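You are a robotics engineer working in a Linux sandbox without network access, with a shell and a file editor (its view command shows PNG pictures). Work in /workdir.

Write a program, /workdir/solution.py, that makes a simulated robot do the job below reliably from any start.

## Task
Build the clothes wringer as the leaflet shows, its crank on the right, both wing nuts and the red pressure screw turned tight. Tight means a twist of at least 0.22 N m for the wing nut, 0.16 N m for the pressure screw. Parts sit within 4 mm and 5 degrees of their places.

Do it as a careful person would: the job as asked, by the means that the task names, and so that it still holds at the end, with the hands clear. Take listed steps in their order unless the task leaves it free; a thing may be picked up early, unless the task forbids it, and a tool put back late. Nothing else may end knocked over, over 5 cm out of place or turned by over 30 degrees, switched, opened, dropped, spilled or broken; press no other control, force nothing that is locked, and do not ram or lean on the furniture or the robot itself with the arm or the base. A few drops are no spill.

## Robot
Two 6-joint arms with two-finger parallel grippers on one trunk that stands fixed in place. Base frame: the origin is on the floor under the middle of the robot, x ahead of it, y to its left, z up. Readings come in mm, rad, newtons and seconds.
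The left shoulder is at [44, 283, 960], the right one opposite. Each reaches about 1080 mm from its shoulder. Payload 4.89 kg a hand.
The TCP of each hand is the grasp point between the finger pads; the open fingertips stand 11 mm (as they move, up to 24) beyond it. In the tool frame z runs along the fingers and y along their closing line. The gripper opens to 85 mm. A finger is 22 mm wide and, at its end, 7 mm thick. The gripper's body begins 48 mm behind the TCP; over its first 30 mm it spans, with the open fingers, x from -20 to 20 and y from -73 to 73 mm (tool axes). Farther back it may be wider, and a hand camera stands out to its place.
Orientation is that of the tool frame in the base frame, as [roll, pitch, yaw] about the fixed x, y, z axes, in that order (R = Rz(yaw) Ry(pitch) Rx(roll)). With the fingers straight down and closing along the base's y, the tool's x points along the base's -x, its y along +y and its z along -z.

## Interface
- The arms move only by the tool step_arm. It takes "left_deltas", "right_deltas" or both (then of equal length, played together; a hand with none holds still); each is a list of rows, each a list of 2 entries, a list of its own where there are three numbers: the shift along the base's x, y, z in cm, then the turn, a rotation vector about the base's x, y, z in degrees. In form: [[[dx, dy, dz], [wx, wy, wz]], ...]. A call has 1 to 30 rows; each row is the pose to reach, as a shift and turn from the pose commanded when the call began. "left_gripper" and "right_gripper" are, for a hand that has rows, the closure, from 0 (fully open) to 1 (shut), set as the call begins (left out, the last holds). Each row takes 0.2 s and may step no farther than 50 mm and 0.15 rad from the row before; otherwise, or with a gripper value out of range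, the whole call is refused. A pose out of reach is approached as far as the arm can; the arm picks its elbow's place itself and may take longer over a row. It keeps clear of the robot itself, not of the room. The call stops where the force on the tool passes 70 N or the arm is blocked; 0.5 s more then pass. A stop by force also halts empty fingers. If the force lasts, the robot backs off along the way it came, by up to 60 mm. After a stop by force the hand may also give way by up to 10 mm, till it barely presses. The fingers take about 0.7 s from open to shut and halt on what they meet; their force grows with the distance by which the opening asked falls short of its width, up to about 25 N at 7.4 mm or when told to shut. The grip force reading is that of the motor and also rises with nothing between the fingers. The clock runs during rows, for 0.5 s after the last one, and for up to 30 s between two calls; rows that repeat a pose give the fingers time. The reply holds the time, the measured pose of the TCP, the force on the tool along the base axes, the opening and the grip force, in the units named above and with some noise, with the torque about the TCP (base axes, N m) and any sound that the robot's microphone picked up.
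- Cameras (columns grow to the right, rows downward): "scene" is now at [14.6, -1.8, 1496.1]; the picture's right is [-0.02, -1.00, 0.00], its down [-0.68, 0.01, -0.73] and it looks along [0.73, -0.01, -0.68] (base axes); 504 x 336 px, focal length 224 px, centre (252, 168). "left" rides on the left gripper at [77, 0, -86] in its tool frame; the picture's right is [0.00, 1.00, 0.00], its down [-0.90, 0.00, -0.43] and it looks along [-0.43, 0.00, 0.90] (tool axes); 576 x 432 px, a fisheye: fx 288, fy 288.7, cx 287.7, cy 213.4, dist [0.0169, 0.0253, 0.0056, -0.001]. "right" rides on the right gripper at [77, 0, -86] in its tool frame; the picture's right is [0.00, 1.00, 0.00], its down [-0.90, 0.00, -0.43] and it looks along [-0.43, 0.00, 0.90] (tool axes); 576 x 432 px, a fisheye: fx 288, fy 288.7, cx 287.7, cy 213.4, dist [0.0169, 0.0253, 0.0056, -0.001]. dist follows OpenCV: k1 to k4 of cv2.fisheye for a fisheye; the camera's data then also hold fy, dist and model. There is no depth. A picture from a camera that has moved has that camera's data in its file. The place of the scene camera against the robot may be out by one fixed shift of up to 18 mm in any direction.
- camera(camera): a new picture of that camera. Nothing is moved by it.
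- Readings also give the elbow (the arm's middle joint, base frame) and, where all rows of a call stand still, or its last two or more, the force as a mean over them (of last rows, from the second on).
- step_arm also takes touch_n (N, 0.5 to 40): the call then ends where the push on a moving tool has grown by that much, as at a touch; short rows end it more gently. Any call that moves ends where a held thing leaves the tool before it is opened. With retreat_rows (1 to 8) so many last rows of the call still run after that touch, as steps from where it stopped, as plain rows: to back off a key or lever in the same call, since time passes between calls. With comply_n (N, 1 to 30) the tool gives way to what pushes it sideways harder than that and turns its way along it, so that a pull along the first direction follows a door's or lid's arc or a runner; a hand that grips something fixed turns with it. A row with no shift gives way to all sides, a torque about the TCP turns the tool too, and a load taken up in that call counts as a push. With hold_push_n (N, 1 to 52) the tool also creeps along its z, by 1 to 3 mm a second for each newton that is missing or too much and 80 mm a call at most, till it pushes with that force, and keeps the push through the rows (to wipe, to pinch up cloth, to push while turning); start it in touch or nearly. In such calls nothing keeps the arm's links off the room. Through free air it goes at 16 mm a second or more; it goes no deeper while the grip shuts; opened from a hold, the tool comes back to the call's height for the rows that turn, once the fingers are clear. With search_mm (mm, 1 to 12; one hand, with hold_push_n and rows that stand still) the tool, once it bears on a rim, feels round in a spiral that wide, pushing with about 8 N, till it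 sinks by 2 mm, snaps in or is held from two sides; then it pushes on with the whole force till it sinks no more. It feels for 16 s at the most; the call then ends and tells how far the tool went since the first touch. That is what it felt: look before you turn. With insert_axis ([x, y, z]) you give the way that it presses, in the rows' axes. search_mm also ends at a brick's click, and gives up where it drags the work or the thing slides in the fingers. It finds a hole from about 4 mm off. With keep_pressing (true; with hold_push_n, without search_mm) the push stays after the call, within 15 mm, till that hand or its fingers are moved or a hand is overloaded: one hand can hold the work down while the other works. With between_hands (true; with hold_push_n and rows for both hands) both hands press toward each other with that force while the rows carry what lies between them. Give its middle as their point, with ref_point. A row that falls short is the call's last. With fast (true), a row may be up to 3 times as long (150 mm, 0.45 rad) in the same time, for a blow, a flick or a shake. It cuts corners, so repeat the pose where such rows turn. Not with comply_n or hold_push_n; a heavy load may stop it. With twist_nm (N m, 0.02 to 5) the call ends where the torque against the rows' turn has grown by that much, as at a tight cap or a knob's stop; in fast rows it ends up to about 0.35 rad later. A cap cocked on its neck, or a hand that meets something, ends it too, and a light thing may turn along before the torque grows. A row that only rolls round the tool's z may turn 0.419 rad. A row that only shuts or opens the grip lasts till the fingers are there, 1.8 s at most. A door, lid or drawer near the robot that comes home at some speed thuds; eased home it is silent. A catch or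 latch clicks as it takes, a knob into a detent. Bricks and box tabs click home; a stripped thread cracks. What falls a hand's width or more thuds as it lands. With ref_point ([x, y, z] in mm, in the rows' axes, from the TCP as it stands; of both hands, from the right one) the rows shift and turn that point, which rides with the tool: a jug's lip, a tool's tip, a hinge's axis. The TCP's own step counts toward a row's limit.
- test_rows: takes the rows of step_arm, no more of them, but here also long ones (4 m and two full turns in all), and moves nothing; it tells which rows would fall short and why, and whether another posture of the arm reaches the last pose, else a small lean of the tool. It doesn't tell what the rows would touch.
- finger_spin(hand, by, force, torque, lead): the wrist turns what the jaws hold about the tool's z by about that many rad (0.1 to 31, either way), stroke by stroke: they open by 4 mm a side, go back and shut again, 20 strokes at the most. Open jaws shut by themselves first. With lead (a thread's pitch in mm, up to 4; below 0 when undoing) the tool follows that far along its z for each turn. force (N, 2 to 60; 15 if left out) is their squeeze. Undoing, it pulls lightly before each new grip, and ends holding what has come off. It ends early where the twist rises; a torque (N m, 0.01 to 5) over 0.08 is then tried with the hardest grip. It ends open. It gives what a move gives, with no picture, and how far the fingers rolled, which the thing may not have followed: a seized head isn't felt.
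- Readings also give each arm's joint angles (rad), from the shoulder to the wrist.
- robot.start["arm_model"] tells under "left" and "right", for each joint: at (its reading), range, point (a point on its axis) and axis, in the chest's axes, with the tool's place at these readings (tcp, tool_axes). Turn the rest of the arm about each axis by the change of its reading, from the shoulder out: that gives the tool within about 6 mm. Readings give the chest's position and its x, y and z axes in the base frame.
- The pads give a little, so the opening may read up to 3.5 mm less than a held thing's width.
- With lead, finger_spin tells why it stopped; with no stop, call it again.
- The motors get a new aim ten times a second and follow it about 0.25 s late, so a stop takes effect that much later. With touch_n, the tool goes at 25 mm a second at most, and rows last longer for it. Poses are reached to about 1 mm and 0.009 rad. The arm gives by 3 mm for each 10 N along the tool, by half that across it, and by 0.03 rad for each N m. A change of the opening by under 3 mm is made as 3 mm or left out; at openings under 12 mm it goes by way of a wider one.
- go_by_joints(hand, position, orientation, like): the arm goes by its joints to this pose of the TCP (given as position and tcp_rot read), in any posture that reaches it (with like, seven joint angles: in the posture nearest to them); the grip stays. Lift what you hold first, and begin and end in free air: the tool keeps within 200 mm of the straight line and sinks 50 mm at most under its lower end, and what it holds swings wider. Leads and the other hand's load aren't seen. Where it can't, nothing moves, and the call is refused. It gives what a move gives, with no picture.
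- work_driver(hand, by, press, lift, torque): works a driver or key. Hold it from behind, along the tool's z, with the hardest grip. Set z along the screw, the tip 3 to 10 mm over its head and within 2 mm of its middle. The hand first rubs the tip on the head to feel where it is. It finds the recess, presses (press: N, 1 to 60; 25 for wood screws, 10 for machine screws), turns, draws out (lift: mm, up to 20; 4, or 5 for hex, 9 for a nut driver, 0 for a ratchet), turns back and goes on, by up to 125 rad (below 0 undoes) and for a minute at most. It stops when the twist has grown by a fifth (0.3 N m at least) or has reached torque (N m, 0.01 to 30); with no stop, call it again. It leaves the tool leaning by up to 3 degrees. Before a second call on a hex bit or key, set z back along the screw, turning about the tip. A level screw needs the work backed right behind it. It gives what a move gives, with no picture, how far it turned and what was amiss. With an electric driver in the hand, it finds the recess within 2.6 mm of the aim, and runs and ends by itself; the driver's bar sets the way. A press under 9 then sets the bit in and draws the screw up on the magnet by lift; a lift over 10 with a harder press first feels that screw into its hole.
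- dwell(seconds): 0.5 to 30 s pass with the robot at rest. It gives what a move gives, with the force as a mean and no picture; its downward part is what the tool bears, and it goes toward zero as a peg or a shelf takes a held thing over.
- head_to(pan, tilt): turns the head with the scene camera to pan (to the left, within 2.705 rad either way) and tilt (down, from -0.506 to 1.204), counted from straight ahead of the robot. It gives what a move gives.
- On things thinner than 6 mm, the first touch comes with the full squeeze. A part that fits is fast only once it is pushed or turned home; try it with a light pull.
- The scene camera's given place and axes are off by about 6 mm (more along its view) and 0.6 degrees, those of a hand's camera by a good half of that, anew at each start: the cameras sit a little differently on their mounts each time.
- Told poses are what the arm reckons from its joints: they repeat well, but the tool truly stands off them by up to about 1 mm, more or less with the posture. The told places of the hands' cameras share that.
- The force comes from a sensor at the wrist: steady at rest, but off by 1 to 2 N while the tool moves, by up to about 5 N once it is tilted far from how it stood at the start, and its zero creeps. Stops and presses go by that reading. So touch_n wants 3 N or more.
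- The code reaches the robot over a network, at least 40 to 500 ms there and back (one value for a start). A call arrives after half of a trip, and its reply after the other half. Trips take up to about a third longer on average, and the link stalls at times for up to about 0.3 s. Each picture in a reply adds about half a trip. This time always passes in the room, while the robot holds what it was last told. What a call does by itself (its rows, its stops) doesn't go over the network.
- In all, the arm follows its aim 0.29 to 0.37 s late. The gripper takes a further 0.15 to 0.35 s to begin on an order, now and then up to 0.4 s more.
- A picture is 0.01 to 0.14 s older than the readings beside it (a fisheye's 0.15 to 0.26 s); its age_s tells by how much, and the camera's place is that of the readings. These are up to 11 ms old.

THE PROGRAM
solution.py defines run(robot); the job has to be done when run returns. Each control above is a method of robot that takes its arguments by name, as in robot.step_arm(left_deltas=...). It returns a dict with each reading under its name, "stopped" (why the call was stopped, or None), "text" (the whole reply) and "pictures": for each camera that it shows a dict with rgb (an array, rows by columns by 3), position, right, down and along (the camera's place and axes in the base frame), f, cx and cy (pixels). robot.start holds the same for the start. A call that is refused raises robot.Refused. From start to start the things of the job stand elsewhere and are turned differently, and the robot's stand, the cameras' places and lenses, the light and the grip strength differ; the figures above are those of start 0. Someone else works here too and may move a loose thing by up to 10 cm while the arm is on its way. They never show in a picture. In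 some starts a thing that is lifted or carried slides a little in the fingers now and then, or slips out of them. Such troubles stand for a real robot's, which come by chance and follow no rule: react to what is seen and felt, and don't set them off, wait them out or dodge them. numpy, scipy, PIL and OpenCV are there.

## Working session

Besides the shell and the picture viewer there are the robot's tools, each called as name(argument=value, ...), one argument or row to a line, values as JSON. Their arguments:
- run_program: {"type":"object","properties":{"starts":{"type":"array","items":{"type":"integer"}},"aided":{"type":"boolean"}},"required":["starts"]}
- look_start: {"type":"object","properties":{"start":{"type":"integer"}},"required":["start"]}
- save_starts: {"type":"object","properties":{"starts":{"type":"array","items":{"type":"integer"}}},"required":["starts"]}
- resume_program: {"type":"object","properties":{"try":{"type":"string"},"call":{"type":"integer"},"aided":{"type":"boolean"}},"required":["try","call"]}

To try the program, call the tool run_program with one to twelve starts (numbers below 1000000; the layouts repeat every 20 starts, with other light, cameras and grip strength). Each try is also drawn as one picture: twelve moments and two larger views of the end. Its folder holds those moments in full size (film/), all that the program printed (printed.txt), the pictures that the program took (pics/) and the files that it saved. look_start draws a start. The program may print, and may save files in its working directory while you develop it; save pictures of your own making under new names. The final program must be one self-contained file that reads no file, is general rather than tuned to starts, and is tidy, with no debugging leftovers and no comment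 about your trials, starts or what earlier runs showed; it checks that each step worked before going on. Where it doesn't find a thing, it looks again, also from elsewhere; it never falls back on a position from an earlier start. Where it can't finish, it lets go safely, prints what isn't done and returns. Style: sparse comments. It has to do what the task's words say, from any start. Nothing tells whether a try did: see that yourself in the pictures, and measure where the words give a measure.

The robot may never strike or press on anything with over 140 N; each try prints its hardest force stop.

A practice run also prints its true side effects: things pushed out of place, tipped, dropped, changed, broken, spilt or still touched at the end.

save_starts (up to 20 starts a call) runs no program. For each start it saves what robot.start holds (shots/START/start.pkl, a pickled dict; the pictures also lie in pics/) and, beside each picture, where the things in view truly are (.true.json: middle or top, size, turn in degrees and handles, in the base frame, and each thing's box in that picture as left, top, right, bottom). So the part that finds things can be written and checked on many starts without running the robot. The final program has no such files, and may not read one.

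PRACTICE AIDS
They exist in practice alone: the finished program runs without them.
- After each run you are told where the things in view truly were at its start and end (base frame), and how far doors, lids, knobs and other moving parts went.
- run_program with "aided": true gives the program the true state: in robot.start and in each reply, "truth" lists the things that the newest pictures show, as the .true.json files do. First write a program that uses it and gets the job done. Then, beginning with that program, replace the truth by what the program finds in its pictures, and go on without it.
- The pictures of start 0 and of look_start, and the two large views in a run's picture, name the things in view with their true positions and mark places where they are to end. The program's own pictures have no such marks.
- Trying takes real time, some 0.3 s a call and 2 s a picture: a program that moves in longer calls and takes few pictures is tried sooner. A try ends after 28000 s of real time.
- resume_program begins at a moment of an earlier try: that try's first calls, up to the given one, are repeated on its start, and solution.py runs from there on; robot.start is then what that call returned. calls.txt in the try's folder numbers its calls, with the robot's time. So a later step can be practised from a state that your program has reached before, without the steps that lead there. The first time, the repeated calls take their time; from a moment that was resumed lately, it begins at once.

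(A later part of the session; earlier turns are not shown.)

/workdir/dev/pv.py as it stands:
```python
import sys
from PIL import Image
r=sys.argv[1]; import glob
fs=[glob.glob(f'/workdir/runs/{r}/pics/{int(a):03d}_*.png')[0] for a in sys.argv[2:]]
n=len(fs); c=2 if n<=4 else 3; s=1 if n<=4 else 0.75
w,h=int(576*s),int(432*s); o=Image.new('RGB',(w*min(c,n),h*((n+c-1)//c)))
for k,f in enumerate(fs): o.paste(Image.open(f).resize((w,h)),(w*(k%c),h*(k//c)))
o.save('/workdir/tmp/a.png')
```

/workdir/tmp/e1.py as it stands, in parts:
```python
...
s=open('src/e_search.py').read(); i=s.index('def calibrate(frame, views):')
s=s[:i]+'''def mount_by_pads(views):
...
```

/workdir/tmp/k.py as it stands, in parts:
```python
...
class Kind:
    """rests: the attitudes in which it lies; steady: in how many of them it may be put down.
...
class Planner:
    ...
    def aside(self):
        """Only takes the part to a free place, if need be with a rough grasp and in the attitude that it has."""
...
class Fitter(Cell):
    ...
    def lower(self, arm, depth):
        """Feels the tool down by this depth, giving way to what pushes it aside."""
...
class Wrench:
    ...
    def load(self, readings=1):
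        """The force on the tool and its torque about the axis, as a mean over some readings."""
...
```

```bash
cd /workdir && for r in runs/02[67]*; do echo -n "${r#runs/} "; awk '/=== step/{printf " |%s:", $5} /descend/{printf " %.1f", $4}' $r/log.txt; echo; done; sed -n 1,142p src/b_shapes.py
```

```text
026_start60  |0: 1.1 |1: -1.0 |2: -1.5 |3: -0.8 |4: -0.6 |5: -0.3 |6: -0.5 |7: -0.6 |8: 0.3 |9: -0.3 |10: -1.5 |11: -0.8 |12: 0.9
026_start61  |0: 1.7 |1: -0.8 |2: -1.4 |3: -1.1 |4: -1.4 |5: -1.0 |6: -0.4 |7: -0.9 |8: 0.6 |9: -1.1 |10: -0.1 |11: -1.3 |12: -0.4
026_start62  |0: 1.6 |1: -0.6 |2: -0.6 |3: -1.2 |4: -1.1 |5: -0.5 |6: -0.8 |7: -0.8 |8: 0.2 |9: -0.9 |10: -1.7 |11: -1.6 |12: 0.9
026_start64  |0: 0.0 |1: -1.2 |2: -1.1 |3: -0.5 |4: -0.6 |5: -0.8 |6: -0.6 |7: -0.3 |8: 0.2 |9: 0.2 |10: -1.7 |11: -1.2 |12: 0.3
026_start65  |0: 0.1 |1: -1.1 |2: -1.5 |3: -0.3 |4: -1.5 |5: -0.8 |6: -1.0 |7: -0.5 |8: 0.4 |9: -1.9 |10: -0.8 |11: -1.8 |12: 17.8 17.2 19.7 1.6
026_start66  |0: 1.7 |1: -1.1 |2: -1.1 |3: -0.3 |4: -0.8 |5: -0.5 |6: -0.8 |7: -0.8 |8: 0.2 |9: -1.4 |10: -1.5 |11: -1.3 |12: -0.1
026_start67  |0: 1.8 |1: -1.2 |2: -0.8 |3: -0.6 |4: -0.9 |5: -0.7 |6: -0.8 |7: -0.9 |8: 0.8 |9: -0.9 |10: -1.4 |11: -0.9 |12: 1.5
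026_start68  |0: 0.6 |1: 88.0 -0.7 |2: -1.3 |3: -0.8 |4: -1.4 |5: -0.8 |6: 1.4 |7: -0.6 |8: 1.5 |9: -1.1 |10: -0.8 |11: -1.3 |12: 1.0
026_start70  |0: 0.4 |1: -1.0 |2: -1.5 |3: -0.9 |4: -0.9 |5: -0.6 |6: -0.6 |7: -1.3 |8: 0.5 |9: -1.7 |10: 0.6 |11: -1.5 |12: 2.3 1.9
026_start71  |0: -0.3 |1: -0.7 |2: -0.9 |3: -1.1 |4: -1.2 |5: -0.2 |6: -0.6 |7: -1.1 |8: 0.9 |9: -1.3 |10: -1.9 |11: -1.5 |12: 0.2
026_start76  |0: 1.2 |1: -0.4 |2: -1.4 |3: -0.9 |4: -1.4 |5: -1.3 |6: -0.7 |7: -0.7 |8: 0.7 |9: -1.0 |10: -1.3 |11: -1.1 |12: -0.3
026_start79  |0: 0.5 |1: -1.6 |2: -1.1 |3: -0.4 |4: -0.9 |5: -0.6 |6: -0.3 |7: -1.3 |8: 0.7 |9: -0.5 |10: -1.6 |11: -1.2 |12: 2.2 16.5 1.4
027_start63  |0: 0.6 |1: -0.9 |2: -2.1 |3: -1.0 |4: -1.6 |5: -0.9 |6: -0.6 |7: -0.5 |8: 0.2 |9: -2.0 |10: -1.5 |11: -0.9 |12: 2.2 -0.3
027_start69  |0: -0.9 |1: -1.5 |2: -0.4 |3: -0.5 |4: -0.6 |5: -0.8 |6: -1.0 |7: -0.8 |8: 0.4 |9: -1.6 |10: -0.6 |11: -0.9 |12: 1.0
027_start72  |0: -0.6 |1: -0.4 |2: -1.4 |3: -1.6 |4: -1.4 |5: -0.4 |6: -0.6 |7: -1.0 |8: 0.1 |9: -0.3 |10: -0.8 |11: -1.3 |12: 0.3
027_start73  |0: 1.0 |1: -0.8 |2: -1.2 |3: -1.0 |4: -1.0 |5: -0.5 |6: -0.3 |7: -0.6 |8: 0.5 |9: -1.4 |10: -2.1 |11: -0.9 |12: 1.4
027_start74  |0: -1.1 |1: -0.6 |2: -1.1 |3: 0.1 |4: -1.6 |5: -0.8 |6: -0.7 |7: -0.7 |8: 0.3 |9: -0.8 |10: -0.2 |11: -1.3 |12: 0.7
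027_start75  |0: 0.6 |1: -1.5 |2: -1.9 |3: -0.9 |4: -0.9 |5: -0.3 |6: -1.0 |7: -0.9 |8: 0.4 |9: -1.5 |10: -1.4 |11: -1.0 |12: 0.3
027_start77  |0: -0.8 |1: -0.8 |2: -0.9 |3: -1.2 |4: -1.6 |5: -0.6 |6: -0.6 |7: -0.6 |8: 0.1 |9: -0.7 |10: -1.6 |11: -0.3 |12: 1.0
027_start78  |0: 1.8 |1: -1.4 |2: -1.1 |3: -1.0 |4: -1.8 |5: -0.8 |6: -0.9 |7: -0.6 |8: 0.2 |9: -1.0 |10: -0.4 |11: -1.2 |12: 0.8
027_start82  |0: 1.2 |1: -1.2 |2: -1.0 |3: 0.0 |4: -1.2 |5: -0.7 |6: -0.1 |7: -1.1 |8: 0.3 |9: 4.5 -0.4 |10: -1.2 |11: -0.5 |12: 0.5
027_start85  |0: 0.2 |1: -1.2 |2: -1.4 |3: -0.9 |4: -1.3 |5: -1.2 |6: -0.8 |7: -0.9 |8: 0.4 |9: -1.6 |10: -0.5 |11: 0.1 |12: -0.2
027_start90  |0: 0.8 |1: -0.7 |2: -0.6 |3: -0.3 |4: -1.3 |5: -0.4 |6: -0.6 |7: -0.9 |8: 0.5 |9: -0.8 |10: -0.9 |11: -0.8 |12: 1.1
027_start99  |0: 3.1 1.3 |1: -0.7 |2: -1.6 |3: -0.4 |4: -1.4 |5: -0.3 |6: -0.2 |7: -0.2 |8: 0.5 |9: -1.6 |10: -1.9 |11: -1.1 |12: 1.3


# ---------------------------------------------------------------- the wringer, its parts and the hand
# Frame axes: origin under the middle of the base, x away from the robot, y to the left.
# Long parts lie along their own x; a bearing's x is its axle, a nut's or screw's x runs through its wings.

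POST_Y, POST_TOP, STUD_X, STUD_TOP, PEG_X, PEG_TOP, SLOT_FLOOR = 110, 178, 14, 212, -42, 112, 70
BOARD_THICKNESS, BOARD_FRONT = 9, -225
CRANK_ARM = box((131, 139), (-9, 9), (-70, 9))


def frame_shape():
    faces = (POST_Y - 8, POST_Y + 8)
    prong = prism([(8, SLOT_FLOOR), (19.3, SLOT_FLOOR), (19.3, POST_TOP), (10, POST_TOP), (8, 174)], 1, faces)
    post = [prism([(-56, 20), (56, 20), (56, 25.5), (19.3, 50), (-19.3, 50), (-56, 25.5)], 1, faces),
            box((-19.3, 19.3), faces, (50, SLOT_FLOOR)), *mirrored(0, prong),
            prism([(-19.3, 64), (-19.3, 94), (-66.5, 94), (-66.5, 88)], 1, faces),
            rod(2, [(94, 4), (PEG_TOP - 2, 4), (PEG_TOP, 2.5)], (PEG_X, POST_Y), 12)]
    studs = [rod(2, [(POST_TOP, 3), (STUD_TOP - 2, 3), (STUD_TOP, 2)], (-s * STUD_X, s * POST_Y), 12) for s in (1, -1)]
    ribs = mirrored(0, box((31, 37), (-68, 68), (20, 24)))
    return Shape([box((-66, 66), (-128, 128), (0, 20)), *mirrored(1, *post), *ribs, *studs], 4)


def bearing_shape(back, groove, chamfer, mouth, half_groove, half_mouth):
    horn = [(half_groove, groove), (12.85, groove), (12.85, mouth), (half_mouth, mouth), (half_groove, chamfer)]
    flange = [box((8.8, 12.6), (-12.85, 12.85), (back, groove)), *mirrored(1, prism(horn, 0, (8.8, 12.6)))]
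    walls = mirrored(1, box((-8.8, 8.8), (half_groove, 6.9), (groove, mouth)))
    return Shape([box((-8.8, 8.8), (-6.9, 6.9), (back, groove)), *walls, *mirrored(0, *flange)], 1.5)


def roller_shape(crank):
    solids = [rod(0, [(-78.2, 17), (-76.2, 19), (76.2, 19), (78.2, 17)], sides=32),
              rod(0, [(-94.5, 7.3), (94.5, 7.3)], sides=16),
              rod(0, [(-126, 4.2), (131 if crank else 126, 4.2)], sides=12)]
    if crank:
        solids += [CRANK_ARM, rod(0, [(139, 5.5), (171, 11), (181, 10), (185, 7)], (0, -62), 16)]
    return Shape(solids, 4)


def spring_shape():
    arch = [(0, 17.2), (24, 16.1), (48, 12.7), (100, 0), (120, 0)]
    leaves = [prism([a, b, (b[0], b[1] + t), (a[0], a[1] + t)], 1, (-6.7, 6.7))
              for a, b, t in zip(arch, arch[1:], (6, 6, 3, 3))]
    return Shape(mirrored(0, *leaves, box((120, 128), (-12, 12), (0, 3)))
                 + [box((-7.5, 7.5), (-7.4, 7.4), (16, 23.5))], 3)


def bar_shape():
    holes = [(s * POST_Y, s * STUD_X, z, 3.75, up) for s in (1, -1) for z, up in ((0, -1), (20, 1))]
    return Shape([box((-128, 128), (-24, 24), (0, 20))], 4, holes + [(0, 0, 20, 12, 1), (0, 0, 20, 5.5, 1)])


def feed_shape():
    holes = [(s * POST_Y, 4.3, z, 4.7, up) for s in (1, -1) for z, up in ((0, -1), (8.7, 1))]
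    return Shape([box((-125.5, 125.5), (-23, 22.4), (0, 8.7)), box((-125.5, 125.5), (-23, -12.5), (8.7, 20.4))], 4, holes)


def pan_shape():
    arc = np.radians([0, 30, 60, 90])
    outline = [(a * (x - 6 + 6 * np.cos(t)), b * (y - 6 + 6 * np.sin(t)), z)
               for x, y, z in ((98.7, 28.6, 15), (96, 26.5, 0)) for a in (1, -1) for b in (1, -1) for t in arc]
    return Shape([np.array(outline)], 4)


def nut_shape():
    wing = [(5.5, 2.1), (7.8, 2.1), (19.1, 10.9), (18.7, 15.8), (17.75, 19.8), (12.7, 21.1), (9.7, 18.5), (5.9, 8.55)]
    return Shape([rod(2, [(0, 7.5), (8.3, 7.5)], sides=16), *mirrored(0, prism(wing, 1, (-2, 2)))], 1.5,
                 [(0, 0, 0, 3.2, -1), (0, 0, 8.3, 3.2, 1)])


def screw_shape():
    ball = rod(0, [(3 * np.sin(a), 3 * np.cos(a)) for a in np.radians([-75, -45, -15, 15, 45, 75])], sides=12)
    handle = (box((-22.1, 22.1), (-3, 3), (42.5, 48.5))[:, None] + ball).reshape(-1, 3)
    return Shape([rod(2, [(0, 4.2), (1, 4.8), (35, 4.8)], sides=12), rod(2, [(35, 8.8), (52.4, 8.8)], sides=16),
                  handle[ConvexHull(handle).vertices]], 2)


def fixtures_shape():
    """The rests, cradles, block and pegs of the parts board."""
    rests = [box((x - 4, x + 4), (y - 21, y + 21), (0, 7)) for x in (-26, -155) for y in (195, -347)]
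    cradles = [box((x + d - 5, x + d + 5), (y - 14, y + 14), (0, 26))
               for x, y in ((-86, 274), (-90, -205)) for d in (-86, 86)]
    pegs = [box((-182.3, -177.7), (y - 2.3, y + 2.3), (0, 8)) for y in (20, -40)]
    return Shape([*rests, *cradles, *pegs, box((40, 60), (-252, -242), (0, 15)),
                  box((-195, -165), (-125, -95), (0, 40))], 4)


FRAME = frame_shape()
FIXTURES = fixtures_shape()
BOARD = Shape([box((BOARD_FRONT, 105), (-390, 390), (-BOARD_THICKNESS, 0))], 8)
TABLE = Shape([box((-290, 600), (-1100, 700), (-70, -BOARD_THICKNESS))], 2000)
KEEP_OUT = Shape([box((112, 600), (-1100, -60), (-10, 135)), box((175, 600), (-1100, 500), (-10, 275))], 2000)
LAYER = Shape([box((-280, 130), (-480, 480), (-BOARD_THICKNESS, 30))], 2000)
TRUNK = Shape([box((-300, 50), (-90, 90), (0, 1600)), box((-300, 190), (-520, 520), (0, 860))], 2000)


def fingertip(width):
    """How far beyond the TCP the fingertips stand at this opening."""
    return np.sqrt(57.5 ** 2 - (width / 2 - 5.7) ** 2) - 33


def pads_shape(width):
    a, t = width / 2, fingertip(width)
    outline = [(s * (5 + 6 * np.cos(k)), t - 6 + 6 * np.sin(k)) for s in (1, -1) for k in np.linspace(0, np.pi / 2, 5)]
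    outline += [(11, t - 37.5), (-11, t - 37.5)]
    rubber = prism(np.multiply(outline, (0.98, 1)), 1, (a, a + 1.4))
    return Shape(mirrored(1, rubber, prism(outline, 1, (a + 1.4, a + 6.5))), 2)


@lru_cache(None)
def hand_shape(width):
    """What a hand hides from a camera."""
    a, t = width / 2, fingertip(width)
    finger = [box((-12, 12), (a - 0.5, a + 7.5), (t - 38, t + 1)),
              prism([(a + 6, t - 6), (a + 12, t - 7), (a + 16, t - 36), (a + 6, t - 38)], 0, (-9, 9)),
              prism([(a, t - 44), (a + 8, t - 37), (a + 33, t - 45), (70, -75), (62, -95), (6, -80)], 0, (-21, 21))]
    return Shape(mirrored(1, *finger) + [box((-22, 22), (-30, 30), (-100, -47)),
                                         rod(2, [(-300, 39), (-98, 39)], sides=8)], 2000)


def beads(a, b, radius, spacing=1.0):
    count = int(np.linalg.norm(np.subtract(a, b)) / (radius * spacing)) + 2
    return np.c_[np.linspace(a, b, count), np.full(count, radius)]


@lru_cache(None)
def hand_spheres(width):
    a, t = width / 2, fingertip(width)
    swing = np.arcsin(np.clip((a - 5.7) / 57.5, -1, 1))
    knuckle = (30.6 + 31.7 * np.cos(0.6 - swing), -83 + 31.7 * np.sin(0.6 - swing))
    finger = [beads((x, a + 3.25, t - start), (x, a + 3.25, t - 34), 3.25, 1.7)
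              for x, start in ((-7.6, 5), (-2.7, 3.25), (2.7, 3.25), (7.6, 5))]
    finger += [beads((x, a + 7.5, t - 11), (x, a + 10, t - 36), 4, 1.6) for x in (-4, 4)]
    for x in (-1, 0, 1):
        finger += [beads((8 * x, a + 7, t - 44), (13 * x, 12.7, -77), 7, 1.5),
                   beads((8 * x, a + 25, t - 50), (13 * x, *knuckle), 7.5, 1.5),
                   beads((8 * x, a + 12, t - 44), (8 * x, a + 18, t - 46), 7)[1:2]]
    finger = np.vstack(finger)
    ring = [(25 * np.cos(k), 25 * np.sin(k), -113, 15) for k in np.arange(8) * np.pi / 4]
    palm = [(x, y, z, 12) for x in (-9, 9) for y, z in ((-12, -60), (0, -59), (12, -60), (-32, -82), (32, -82))]
    camera = [(82, 0, -97, 19), (58, 0, -111, 12), (-37, 0, -92, 20), (-37, 0, -106, 20), (0, 0, -85, 24)]
    return np.vstack([finger, finger * (1, -1, 1, 1), ring, palm, camera, beads((0, 0, -135), (0, 0, -262), 41, 0.7)])
```

```bash
cd /workdir && ls runs/028_start104/pics | grep png | sort -n | tail -150 | tr '\n' ' ' | sed 's/.png//g; s/_left/L/g; s/_right/R/g'; echo; cat runs/028_start104/printed.txt | tail -5; ls runs/028_start104/film
```

```text
1432L 1434L 1437R 1439R 1441R 1443R 1445R 1447L 1494L 1496L 1500R 1502R 1504R 1506R 1508R 1510L 1525L 1527L 1530R 1532R 1534R 1536R 1538R 1540L 1554L 1556L 1559R 1561R 1563R 1565R 1567R 1569R 1573L 1581L 1584L 1586R 1589L 1590R 1592R 1599L 1600R 1603R 1605L 1760L 1762L 1765R 1767R 1769R 1771R 1773R 1775L 1789L 1791L 1794R 1796R 1799L 1801L 1804R 1806R 1808R 1814R 1822R 1824R 1826R 1834R 1838R 1839L 1848L 1849R 1853L 1855R 1858L 1859R 1861R 1871L 1872R 1874R 1883L 1884R 1895L 1896R 1904L 1905R 1912R 1914R 1918L 1926L 1930L 1931R 1940R 1941L 1945R 1947L 1950R 1951L 1953L 1961R 1962L 1964L 1974R 1975L 1983R 1984L 1992R 1993L 2002R 2003L 2027R 2029L 2032R 2033L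 2035L 2047R 2048L 2055L 2057L 2060R 2068R 2072R 2073L 2088R 2089L 2104R 2105L 2120R 2121L 2135R 2136L 2152R 2153L 2167R 2168L 2183R 2184L 2200R 2201L 2216R 2217L 2226L 2227R 2232L 2234R 2244L 2246R 2258L 2259R 2268R 2269L 2273R 2275L 
Trying again: the fingers missed the part.
Trying again: the part met something over its seat.
Trying again: the part met something over its seat.
Stopped: the part met something over its seat. Not done: feed board.
Trying again: there is no place for the feed board.
00_0s.png
01_116s.png
02_246s.png
03_494s.png
04_989s.png
05_1353s.png
06_1679s.png
07_2318s.png
08_3171s.png
09_3897s.png
10_4554s.png
11_5130s.png
```

View /workdir/runs/028_start104/film.png

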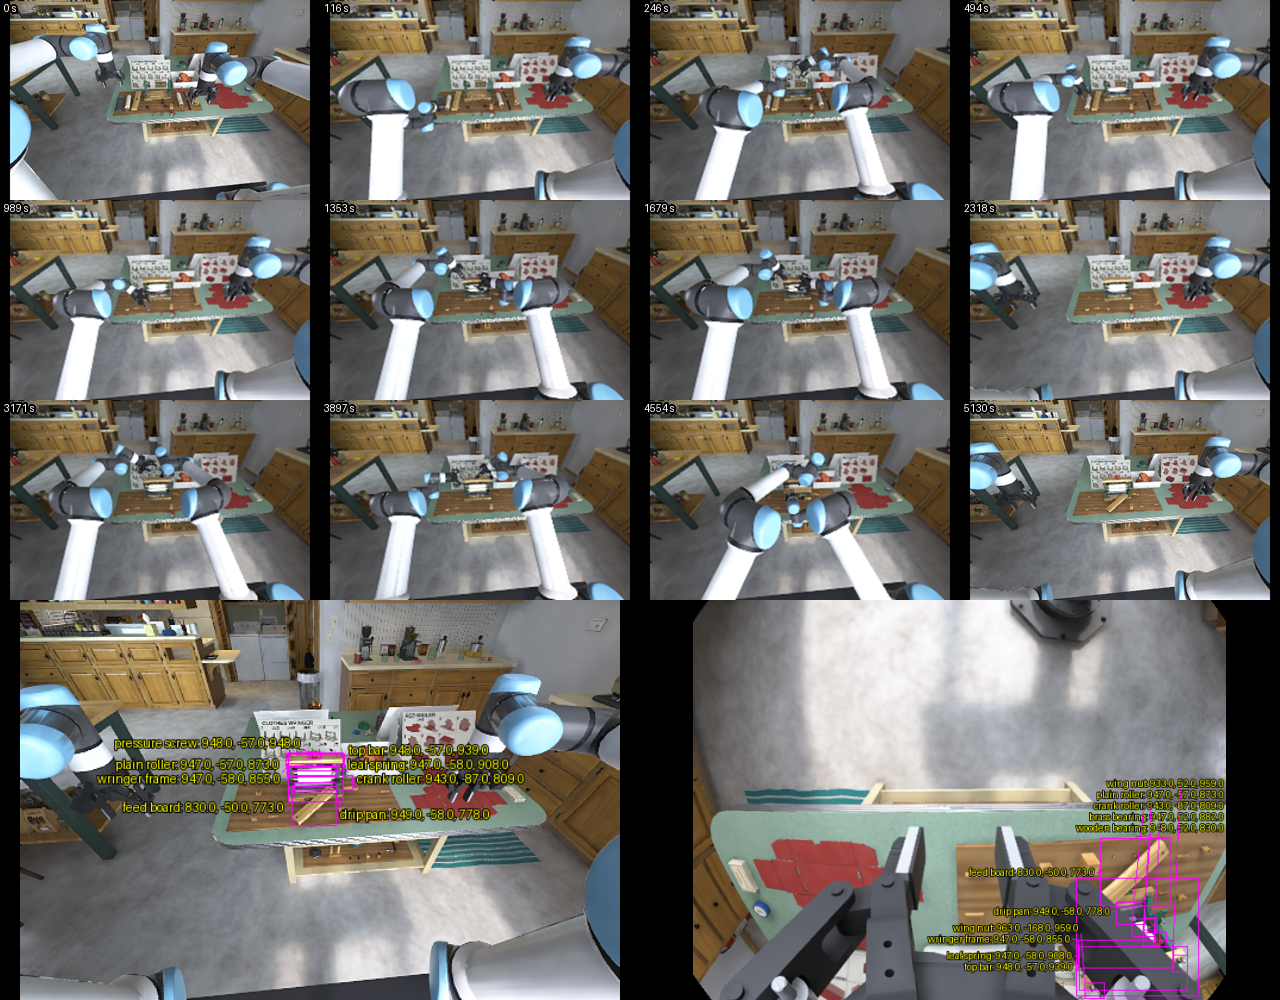

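```bash
cd /workdir && python3 dev/pv.py 028_start104 1814 1826 1834 1839 1848 1849 1853 1855 1858 1861 1872 1905 && cp tmp/a.png tmp/b.png; python3 dev/pv.py 028_start104 1912 1918 1926 1930 1931 1941 1945 1947 1953 1962 1964 2003 && cp tmp/a.png tmp/c.png
```

```text
(no output)
```

View /workdir/tmp/b.png

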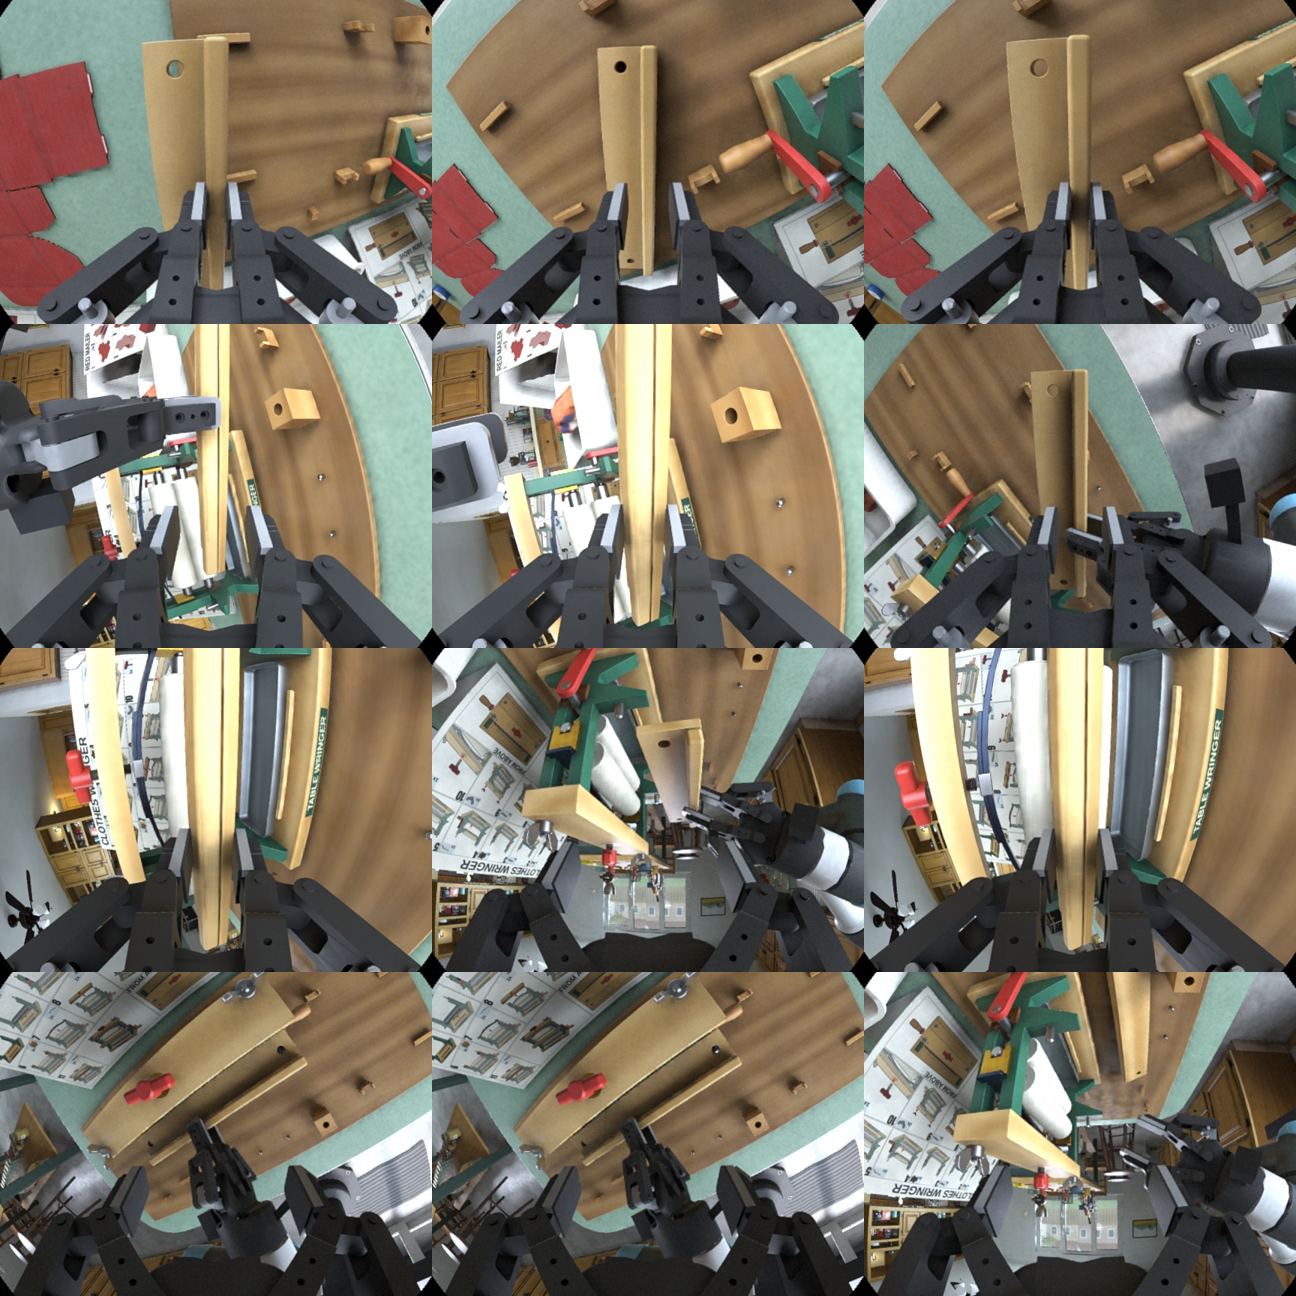

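View /workdir/tmp/c.png

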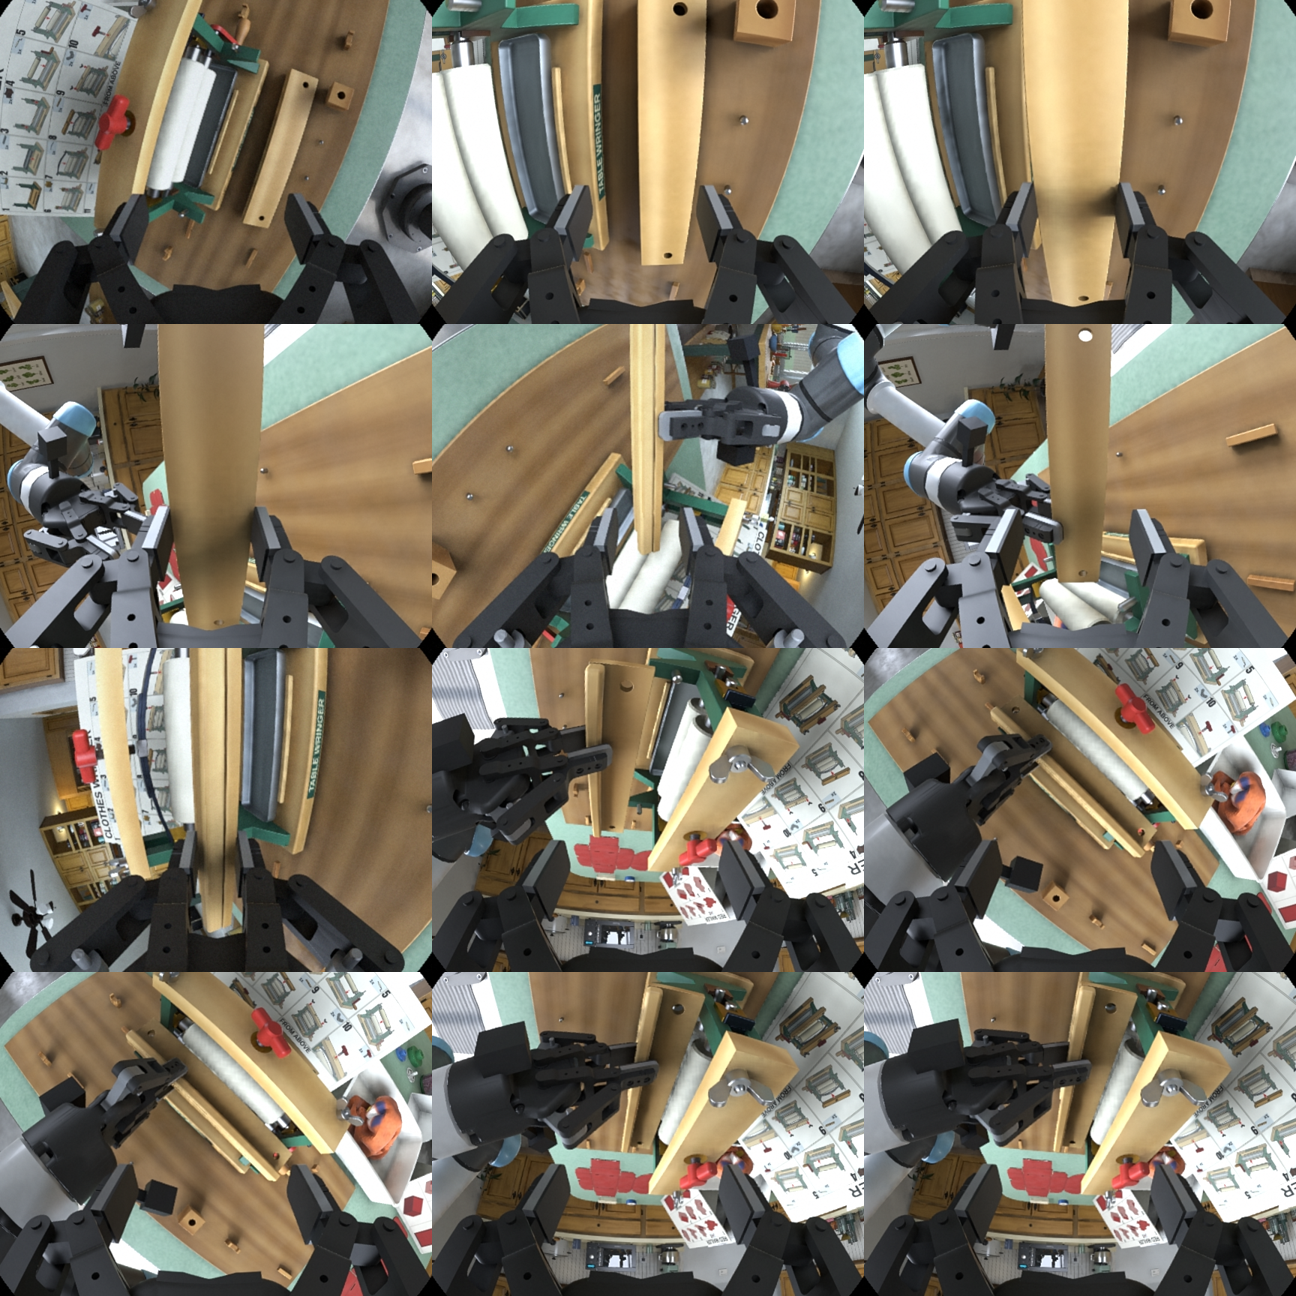

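```bash
cd /workdir && python3 - <<'E'
import json,numpy as np,glob
r='runs/028_start104/pics/'
for k,side in [(1853,'left'),(1858,'left'),(1871,'left'),(1883,'left'),(1895,'left'),(1904,'left'),(1945,'right'),(1950,'right'),(1961,'right'),(1974,'right'),(1983,'right'),(1992,'right'),(2002,'right')]:
    d=json.load(open(r+'%d_%s.json'%(k,side))); C=np.c_[d['right'],d['down'],d['along']]
    M=np.c_[[0,1,0],[-.9026,0,-.4305],[-.4305,0,.9026]]; R=C@M.T; p=np.array(d['position'])-R@[77,0,-86]
    print(k,np.round(p-[947,-58,748],1),np.round(R[:,2],3),np.round(R[:,1],3))
E
for r in runs/02[5-7]*; do echo -n "${r#runs/} "; awk '/=== step 12/{f=1} f&&/plan feed board seat/{printf " [%s %s",$8,$9} f&&/^[0-9]+ [0-9]+s grip/{printf " g%s/%s",$4,$5} f&&/descend/{printf " d%.1f",$4} f&&/confirm/{printf " c%s%s",$6,$7} f&&/ press /{printf " p%s",$4}' $r/log.txt; echo; done
```

```text
1853 [-116.8   25.2  153.3] [ 0.886  0.009 -0.464] [-0.464 -0.003 -0.886]
1858 [-77.7  26.5 134.2] [ 0.897  0.009 -0.443] [-0.443 -0.004 -0.897]
1871 [-78.5  24.2 134.5] [ 0.898  0.011 -0.44 ] [-0.44  -0.002 -0.898]
1883 [-78.6  24.5 134.4] [ 0.897  0.017 -0.442] [-0.442 -0.002 -0.897]
1895 [-76.6  24.6 133.5] [ 0.897  0.023 -0.442] [-0.442 -0.005 -0.897]
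1904 [-127.    25.1  169.2] [ 0.862  0.029 -0.506] [-0.506 -0.006 -0.862]
1945 [-118.9   50.2  152.9] [ 0.892  0.006 -0.453] [-0.453  0.002 -0.892]
1950 [-77.2  48.3 133. ] [ 0.903  0.001 -0.43 ] [-0.43  -0.006 -0.903]
1961 [-77.4  49.1 132.8] [ 0.908  0.003 -0.42 ] [-0.42  -0.    -0.908]
1974 [-77.3  48.9 132.2] [ 0.907  0.002 -0.422] [-0.422 -0.002 -0.907]
1983 [-73.3  48.1 131.6] [ 0.902 -0.003 -0.431] [-0.431 -0.001 -0.902]
1992 [-77.7  48.8 132. ] [ 0.91   0.001 -0.414] [-0.414 -0.    -0.91 ]
2002 [-76.8  49.7 131.5] [ 0.916  0.001 -0.402] [-0.402  0.001 -0.916]
025_start44 
025_start47 
025_start50 
025_start56 
026_start60  g46.00/45.40 g24.20/23 [left 61.5) d0.9 c(2.60.8) p1.46
026_start61  g45.90/45.40 g24.00/23 [left 63.6) d-0.4 c(0.90.7) p0.99
026_start62  g45.90/45.40 g24.10/23 [left 64.4) d0.9 c(1.91.0) p1.58
026_start64  g46.00/45.40 g24.00/23 [left 62.4) d0.3 c(0.80.3) p1.31
026_start65  g45.90/45.40 g24.00/23 [left 62.5) d17.8 d17.2 d19.7 d1.6 c(6.92.9)
026_start66  g46.10/45.40 g23.90/23 [left 60.5) d-0.1 c(0.81.0) p2.03
026_start67  g45.90/45.40 g11.90/10.50 g24.10/23 [right 62.9) d1.5 c(3.52.3)
026_start68  g46.10/45.40 g24.00/23 [left 60.5) d1.0 c(0.60.7) p2.45
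026_start70  g46.10/45.40 g23.90/23 [left 62.3) d2.3 d1.9 c(0.61.0) p1.67
026_start71  g46.00/45.40 g24.10/23 [left 62.2) d0.2 c(4.53.5) p1.91
026_start76  g45.90/45.40 g24.10/23 [right 31.2) d-0.3 c(0.40.9) p1.62
026_start79  g45.90/45.40 g24.00/23 [left 59.4) d2.2 d16.5 d1.4 c(6.93.3) p3.02
027_start63  g45.90/45.40 g23.70/23 [left 63.4) d2.2 d-0.3 c(2.01.1) p2.51
027_start69  g46.10/45.40 g23.90/23 [right 61.5) d1.0 c(1.41.1) p2.37
027_start72  g46.00/45.40 g24.20/23 [left 61.6) d0.3 c(1.21.3) p2.14
027_start73  g12.00/10.50 g12.00/10.50 g12.00/10.50 g12.00/10.50 g24.00/23 [right 62.7) d1.4 c(3.11.1) p2.56
027_start74  g12.10/10.50 g24.00/23 [left 61.5) [left 0.3) d0.7 c(1.31.9) p1.84
027_start75  g12.00/10.50 g23.90/23 [left 64.4) d0.3 c(0.90.4) p0.70
027_start77  g46.10/45.40 g46.10/45.40 g24.00/23 [left 60.0) d1.0 c(1.21.3) p1.41
027_start78  g46.00/45.40 g24.00/23 [left 60.3) d0.8 c(0.50.9) p2.15
027_start82  g46.00/45.40 g24.00/23 [left 64.0) d0.5 c(1.21.0) p2.10
027_start85  g46.10/45.40 g24.00/23 [left 57.5) d-0.2 c(2.20.4) p1.32
027_start90  g46.10/45.40 g24.00/23 [left 62.5) d1.1 c(1.20.5) p1.63
027_start99  g45.90/45.40 g24.10/23 [left 61.5) d1.3 c(1.11.1) p2.02
```

```bash
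cd /workdir && python3 - <<'E'
from PIL import Image
r='runs/028_start104/pics/'
fs=[('1859_right',(130,0,430,300)),('1884_right',(130,0,430,300)),('1896_right',(130,0,430,300)),('1858_left',(150,130,450,430)),('1883_left',(150,130,450,430)),('1895_left',(150,130,450,430))]
o=Image.new('RGB',(1260,840))
for k,(f,b) in enumerate(fs): o.paste(Image.open(r+f+'.png').crop(b).resize((420,420),Image.LANCZOS),(420*(k%3),420*(k//3)))
o.save('tmp/b.png')
E
```

```text
(no output)
```

View /workdir/tmp/b.png

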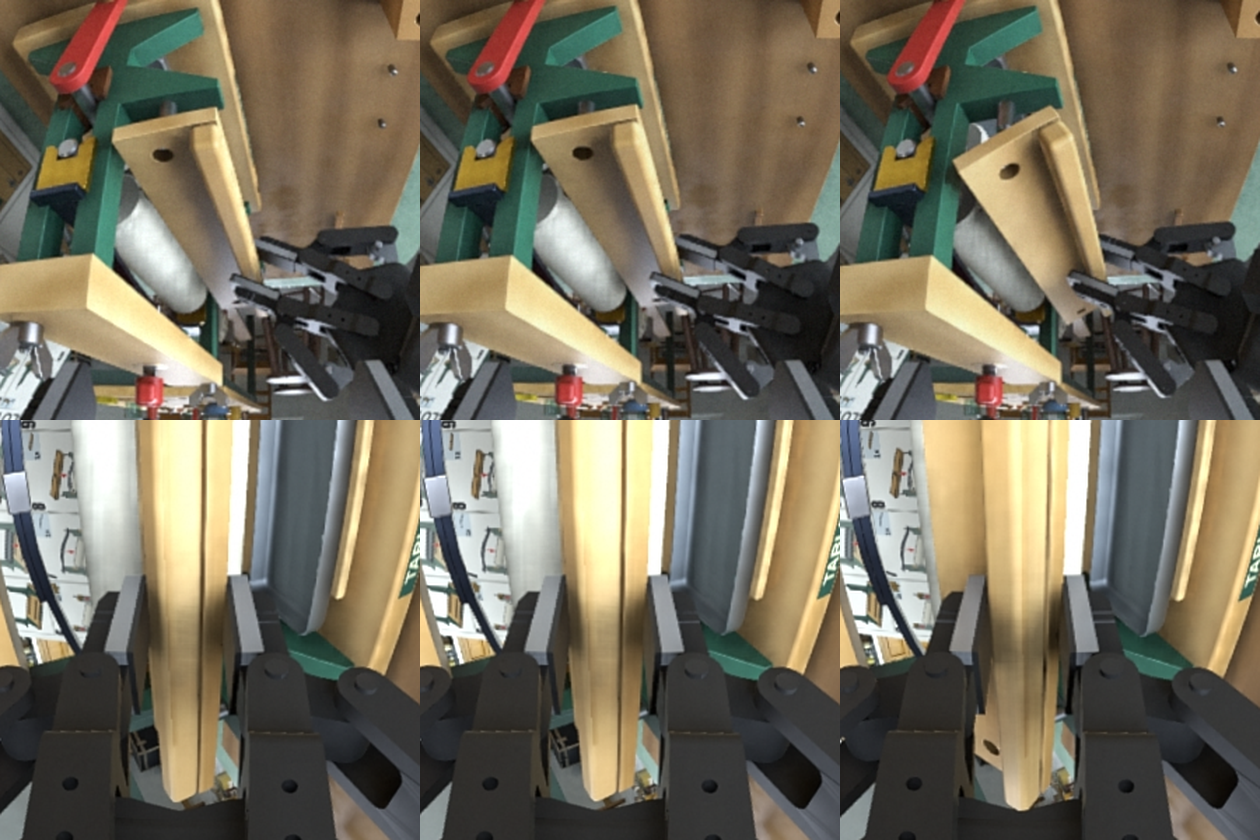

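```bash
cd /workdir && python3 - <<'E'
import glob,re
def show(run,a,b):
    L=[l.split() for l in open(f'runs/{run}/calls.txt')]; pics=sorted(int(re.search(r'(\d+)_',f.split('/')[-1])[1]) for f in glob.glob(f'runs/{run}/pics/*.png')); pics=[p for p in pics if p]
    cams=[k for k,l in enumerate(L) if l[3]=='camera']; m=dict(zip(cams[::-1],pics[::-1])); out=[]
    for k,l in enumerate(L):
        if k in m and m[k]>=a and not out: out=['']
        if out: out.append('[P%d]'%m[k] if k in m else '%.1f'%(float(l[1])-float(L[k-1][1])))
        if k in m and m[k]>=b: break
    print(run,len(cams),len(pics),' '.join(out))
show('028_start104',1853,1905); show('028_start104',1945,2027)
E
awk '/=== step 12/{f=1} f' runs/026_start65/log.txt | tail -32 | cut -c1-170; awk '/=== step 12/{f=1} f' runs/026_start79/log.txt | tail -26 | cut -c1-170
```

```text
028_start104 398 398  [P1853] 4.2 [P1855] 3.2 2.9 [P1858] [P1859] 4.0 [P1861] 3.9 1.3 1.3 1.6 1.5 2.1 2.1 1.9 1.4 [P1871] [P1872] 3.8 [P1874] 4.0 1.3 1.3 1.7 1.9 2.0 2.0 1.4 [P1883] [P1884] 2.9 1.4 1.4 1.6 1.5 1.5 2.1 2.1 1.8 1.5 [P1895] [P1896] 3.0 1.3 1.3 2.4 1.5 1.7 1.7 [P1904] [P1905]
028_start104 398 398  [P1945] 5.4 [P1947] 3.1 2.8 [P1950] [P1951] 4.5 [P1953] 3.0 1.3 1.3 2.2 1.9 1.7 1.5 [P1961] [P1962] 4.5 [P1964] 3.0 1.2 1.3 1.5 1.6 2.0 1.8 1.7 1.5 [P1974] [P1975] 2.8 1.4 1.2 1.4 1.4 1.3 1.3 [P1983] [P1984] 2.9 1.4 1.3 2.1 1.7 1.7 1.5 [P1992] [P1993] 2.9 1.3 1.3 1.5 2.1 1.7 1.7 1.5 [P2002] [P2003] 2.9 1.3 1.3 1.5 1.5 1.5 1.5 1.6 1.8 1.5 1.6 1.7 1.7 1.7 1.8 1.4 1.1 1.3 1.7 4.3 5.9 1.1 5.7 [P2027]
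1546 2816s measure 0.66 303.16 (-2.2 -0.2 -0.4 0.3 -0.1 0.1) (0.5 0.8 0.2) 0.57 281.85 (0.4 -0.1 0.4 0.0 -0.0 0.0) #82
1546 2816s frame 0.56 1055.98 (3.3 0.5 -0.6 0.1 -0.0 -0.0)
1552 2834s frame anew 0.57 (0.5 0.3 0.5 0.0 0.0 0.3)
1557 2850s measure 0.66 260.33 (-0.8 -0.5 -0.3 0.4 -0.0 0.0) (0.5 0.8 0.3) 0.57 294.20 (-0.0 -0.3 -0.1 0.0 -0.0 -0.2) #83
1563 2860s measure 0.62 660.19 (0.3 0.6 -0.3 -0.4 -0.2 0.1) (0.4 0.4 0.2) 0.56 295.21 (-0.3 -0.7 0.4 -0.0 -0.0 -0.3) #84
1567 2867s   leg (0.0 -0.2 20.0) (0.8 1.1 0.8)
1568 2868s   leg (0.2 -0.3 20.0) (0.4 0.7 1.2)
1569 2869s   leg (0.0 -0.3 19.7) (-0.2 1.1 2.2)
1569 2869s descend 17.83
1574 2874s measure 0.59 661.19 (0.6 -0.5 -0.0 -0.0 -0.2 -0.0) (0.4 0.5 0.2) 0.55 283.85 (-0.3 -0.1 0.5 0.0 -0.0 -0.2) #85
1578 2881s   leg (-0.1 0.0 18.3) (-0.9 0.1 1.3)
1579 2883s   leg (-0.3 0.0 18.1) (-0.6 0.4 1.8)
1580 2884s   leg (-0.5 0.0 18.3) (-0.3 1.0 1.1)
1580 2884s descend 17.23
1583 2885s measure 0.62 378.83 (0.3 0.3 -0.3 0.2 0.6 -0.1) (0.5 0.9 0.2) 0.56 227.45 (0.2 -0.2 0.4 0.0 -0.0 -0.2) #86
1587 2891s   leg (-0.2 0.3 22.1) (12.8 -4.0 -1.4)
1588 2892s   leg (0.1 -1.1 21.2) (9.9 -4.8 -1.3)
1589 2893s   leg (0.1 -1.2 21.0) (12.9 -4.2 -1.8)
1590 2894s   leg (0.1 -1.5 21.1) (9.9 -2.8 -0.9)
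1590 2894s descend 19.67
1593 2895s measure 0.62 380.82 (0.2 -0.0 -0.2 0.0 -0.0 -0.1) (0.5 0.9 0.3) 0.56 211.80 (0.3 -0.2 0.4 0.0 -0.0 -0.2) #87
1597 2902s   leg (-0.1 -0.9 17.3) (-0.7 -1.3 -0.3)
1598 2904s   leg (0.0 -1.2 2.9) (-0.3 -2.3 4.1)
1599 2906s   leg (-0.1 -1.2 2.9) (-0.2 -2.6 7.3)
1600 2907s   leg (-0.1 -1.2 2.8) (0.2 -0.3 1.3)
1600 2907s descend 1.63
1605 2912s confirm 0.60 507.52 (6.9 2.9) (-5.8 -3.7 2.5 -0.2 2.9 -0.4) #88
1606 2918s setback there is no free way for the arm T1606:(-46 -0 106)/-92.0 1606:(-60 -1 15)/-91.0
1611 2929s close feed board 1.00 (7.3 3.5) (-46.7 0.2 95.8) 0.59
1613 2937s close feed board 1.06 (7.0 2.0) (-47.1 0.2 95.6) 0.99
1615 2947s close feed board 1.11 (7.1 1.9) (-47.2 0.2 95.5) 1.06
1615 2947s crank 1615 (-4 -28 809)/0/10 plain (0 0 873)/0/80
1756 3513s   leg (0.0 -0.1 18.9) (0.0 -1.1 0.5)
1757 3515s   leg (-0.2 -0.7 3.6) (0.0 -0.6 1.9)
1758 3517s   leg (-0.3 -0.7 3.5) (0.0 -0.3 6.2)
1759 3519s   leg (-0.5 -0.7 3.5) (0.6 -0.5 1.2)
1759 3519s descend 2.16
1764 3524s measure 0.52 679.79 (-0.4 0.0 0.1 0.2 -0.1 -0.0) (0.4 0.5 0.2) 0.52 242.74 (-0.5 0.9 0.7 -0.0 -0.0 0.1) #96
1768 3531s   leg (-0.7 -0.1 19.1) (0.5 -1.1 2.0)
1769 3532s   leg (-1.0 -0.8 18.6) (1.0 -0.1 1.0)
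1770 3534s   leg (-1.0 -0.8 18.6) (0.9 -0.7 0.9)
1771 3535s   leg (-0.8 -0.9 18.5) (0.4 -0.2 0.6)
1771 3535s descend 16.46
1774 3536s measure 0.53 389.17 (0.5 -0.5 0.2 1.1 0.5 -0.2) (0.5 0.6 0.3) 0.51 214.71 (-0.4 0.9 0.9 -0.1 0.0 0.1) #97
1778 3542s   leg (0.0 -0.2 19.6) (1.1 -0.1 1.7)
1779 3544s   leg (-0.2 -0.2 19.3) (1.4 0.1 1.8)
1780 3545s   leg (-0.1 -0.1 18.2) (0.6 0.0 0.0)
1781 3546s   leg (0.0 -0.2 17.3) (0.5 0.3 -0.5)
1782 3548s   leg (-0.9 -0.3 8.6) (-0.7 -0.3 -0.7)
1783 3550s   leg (-1.1 -1.1 3.0) (0.8 -0.5 1.1)
1784 3552s   leg (-1.1 -1.1 2.9) (0.8 0.6 6.3)
1785 3554s   leg (-1.2 -1.1 2.7) (1.1 -0.2 2.4)
1785 3554s descend 1.36
1790 3558s confirm 0.36 558.87 (6.9 3.3) (-4.4 -2.4 4.2 0.5 -3.2 0.5) #98
1794 3571s press 3.02 left 30.05 (-1.8 0.9 0.1)
1799 3585s   short (right hand out of reach, approached as far as the arm can: row 11 (row 11: the arm would meet the robot's body; short by 7.0 mm and 0.087 rad)) (799.5
1801 3589s close feed board 1.12 (6.3 2.2) (-45.2 0.2 94.8) 1.17
1801 3589s crank 1801 (-3 -29 809)/0/11 plain (1 0 873)/0/34
```

```bash
cd /workdir
cat runs/02[67]*/log.txt | awk '/=== step/{k=$6" "$7} /^[0-9]+ [0-9]+s grip/{d=$4-$5; key=k" w"int($5+0.5); n[key]++; if(!(key in lo)||d<lo[key])lo[key]=d; if(!(key in hi)||d>hi[key])hi[key]=d} END{for(x in n) printf "%s n=%d %.1f..%.1f\n",x,n[x],lo[x],hi[x]}' | sort | head -60; for s in 111 101; do ls runs/028_start$s/pics | wc -l; done
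```

```text
brass bearing w25 n=51 -0.1..0.5
brass bearing w26 n=3 0.2..0.4
crank roller w38 n=24 -0.9..-0.3
drip pan w58 n=28 0.4..1.4
feed board w11 n=7 1.4..1.6
feed board w23 n=24 0.7..1.2
feed board w45 n=22 0.5..0.7
leaf spring w13 n=1 0.2..0.2
leaf spring w15 n=23 -0.1..0.1
plain roller w38 n=24 -0.9..-0.3
pressure screw w12 n=2 0.9..1.0
pressure screw w50 n=25 -0.1..2.1
pressure screw w53 n=1 0.3..0.3
top bar w20 n=5 0.0..0.0
top bar w48 n=26 -0.1..0.1
wing nut w13 n=2 -3.3..-3.0
wing nut w38 n=54 -0.2..0.1
wing nut w9 n=15 -0.1..0.5
wooden bearing w25 n=50 -25.2..0.5
632
918
```

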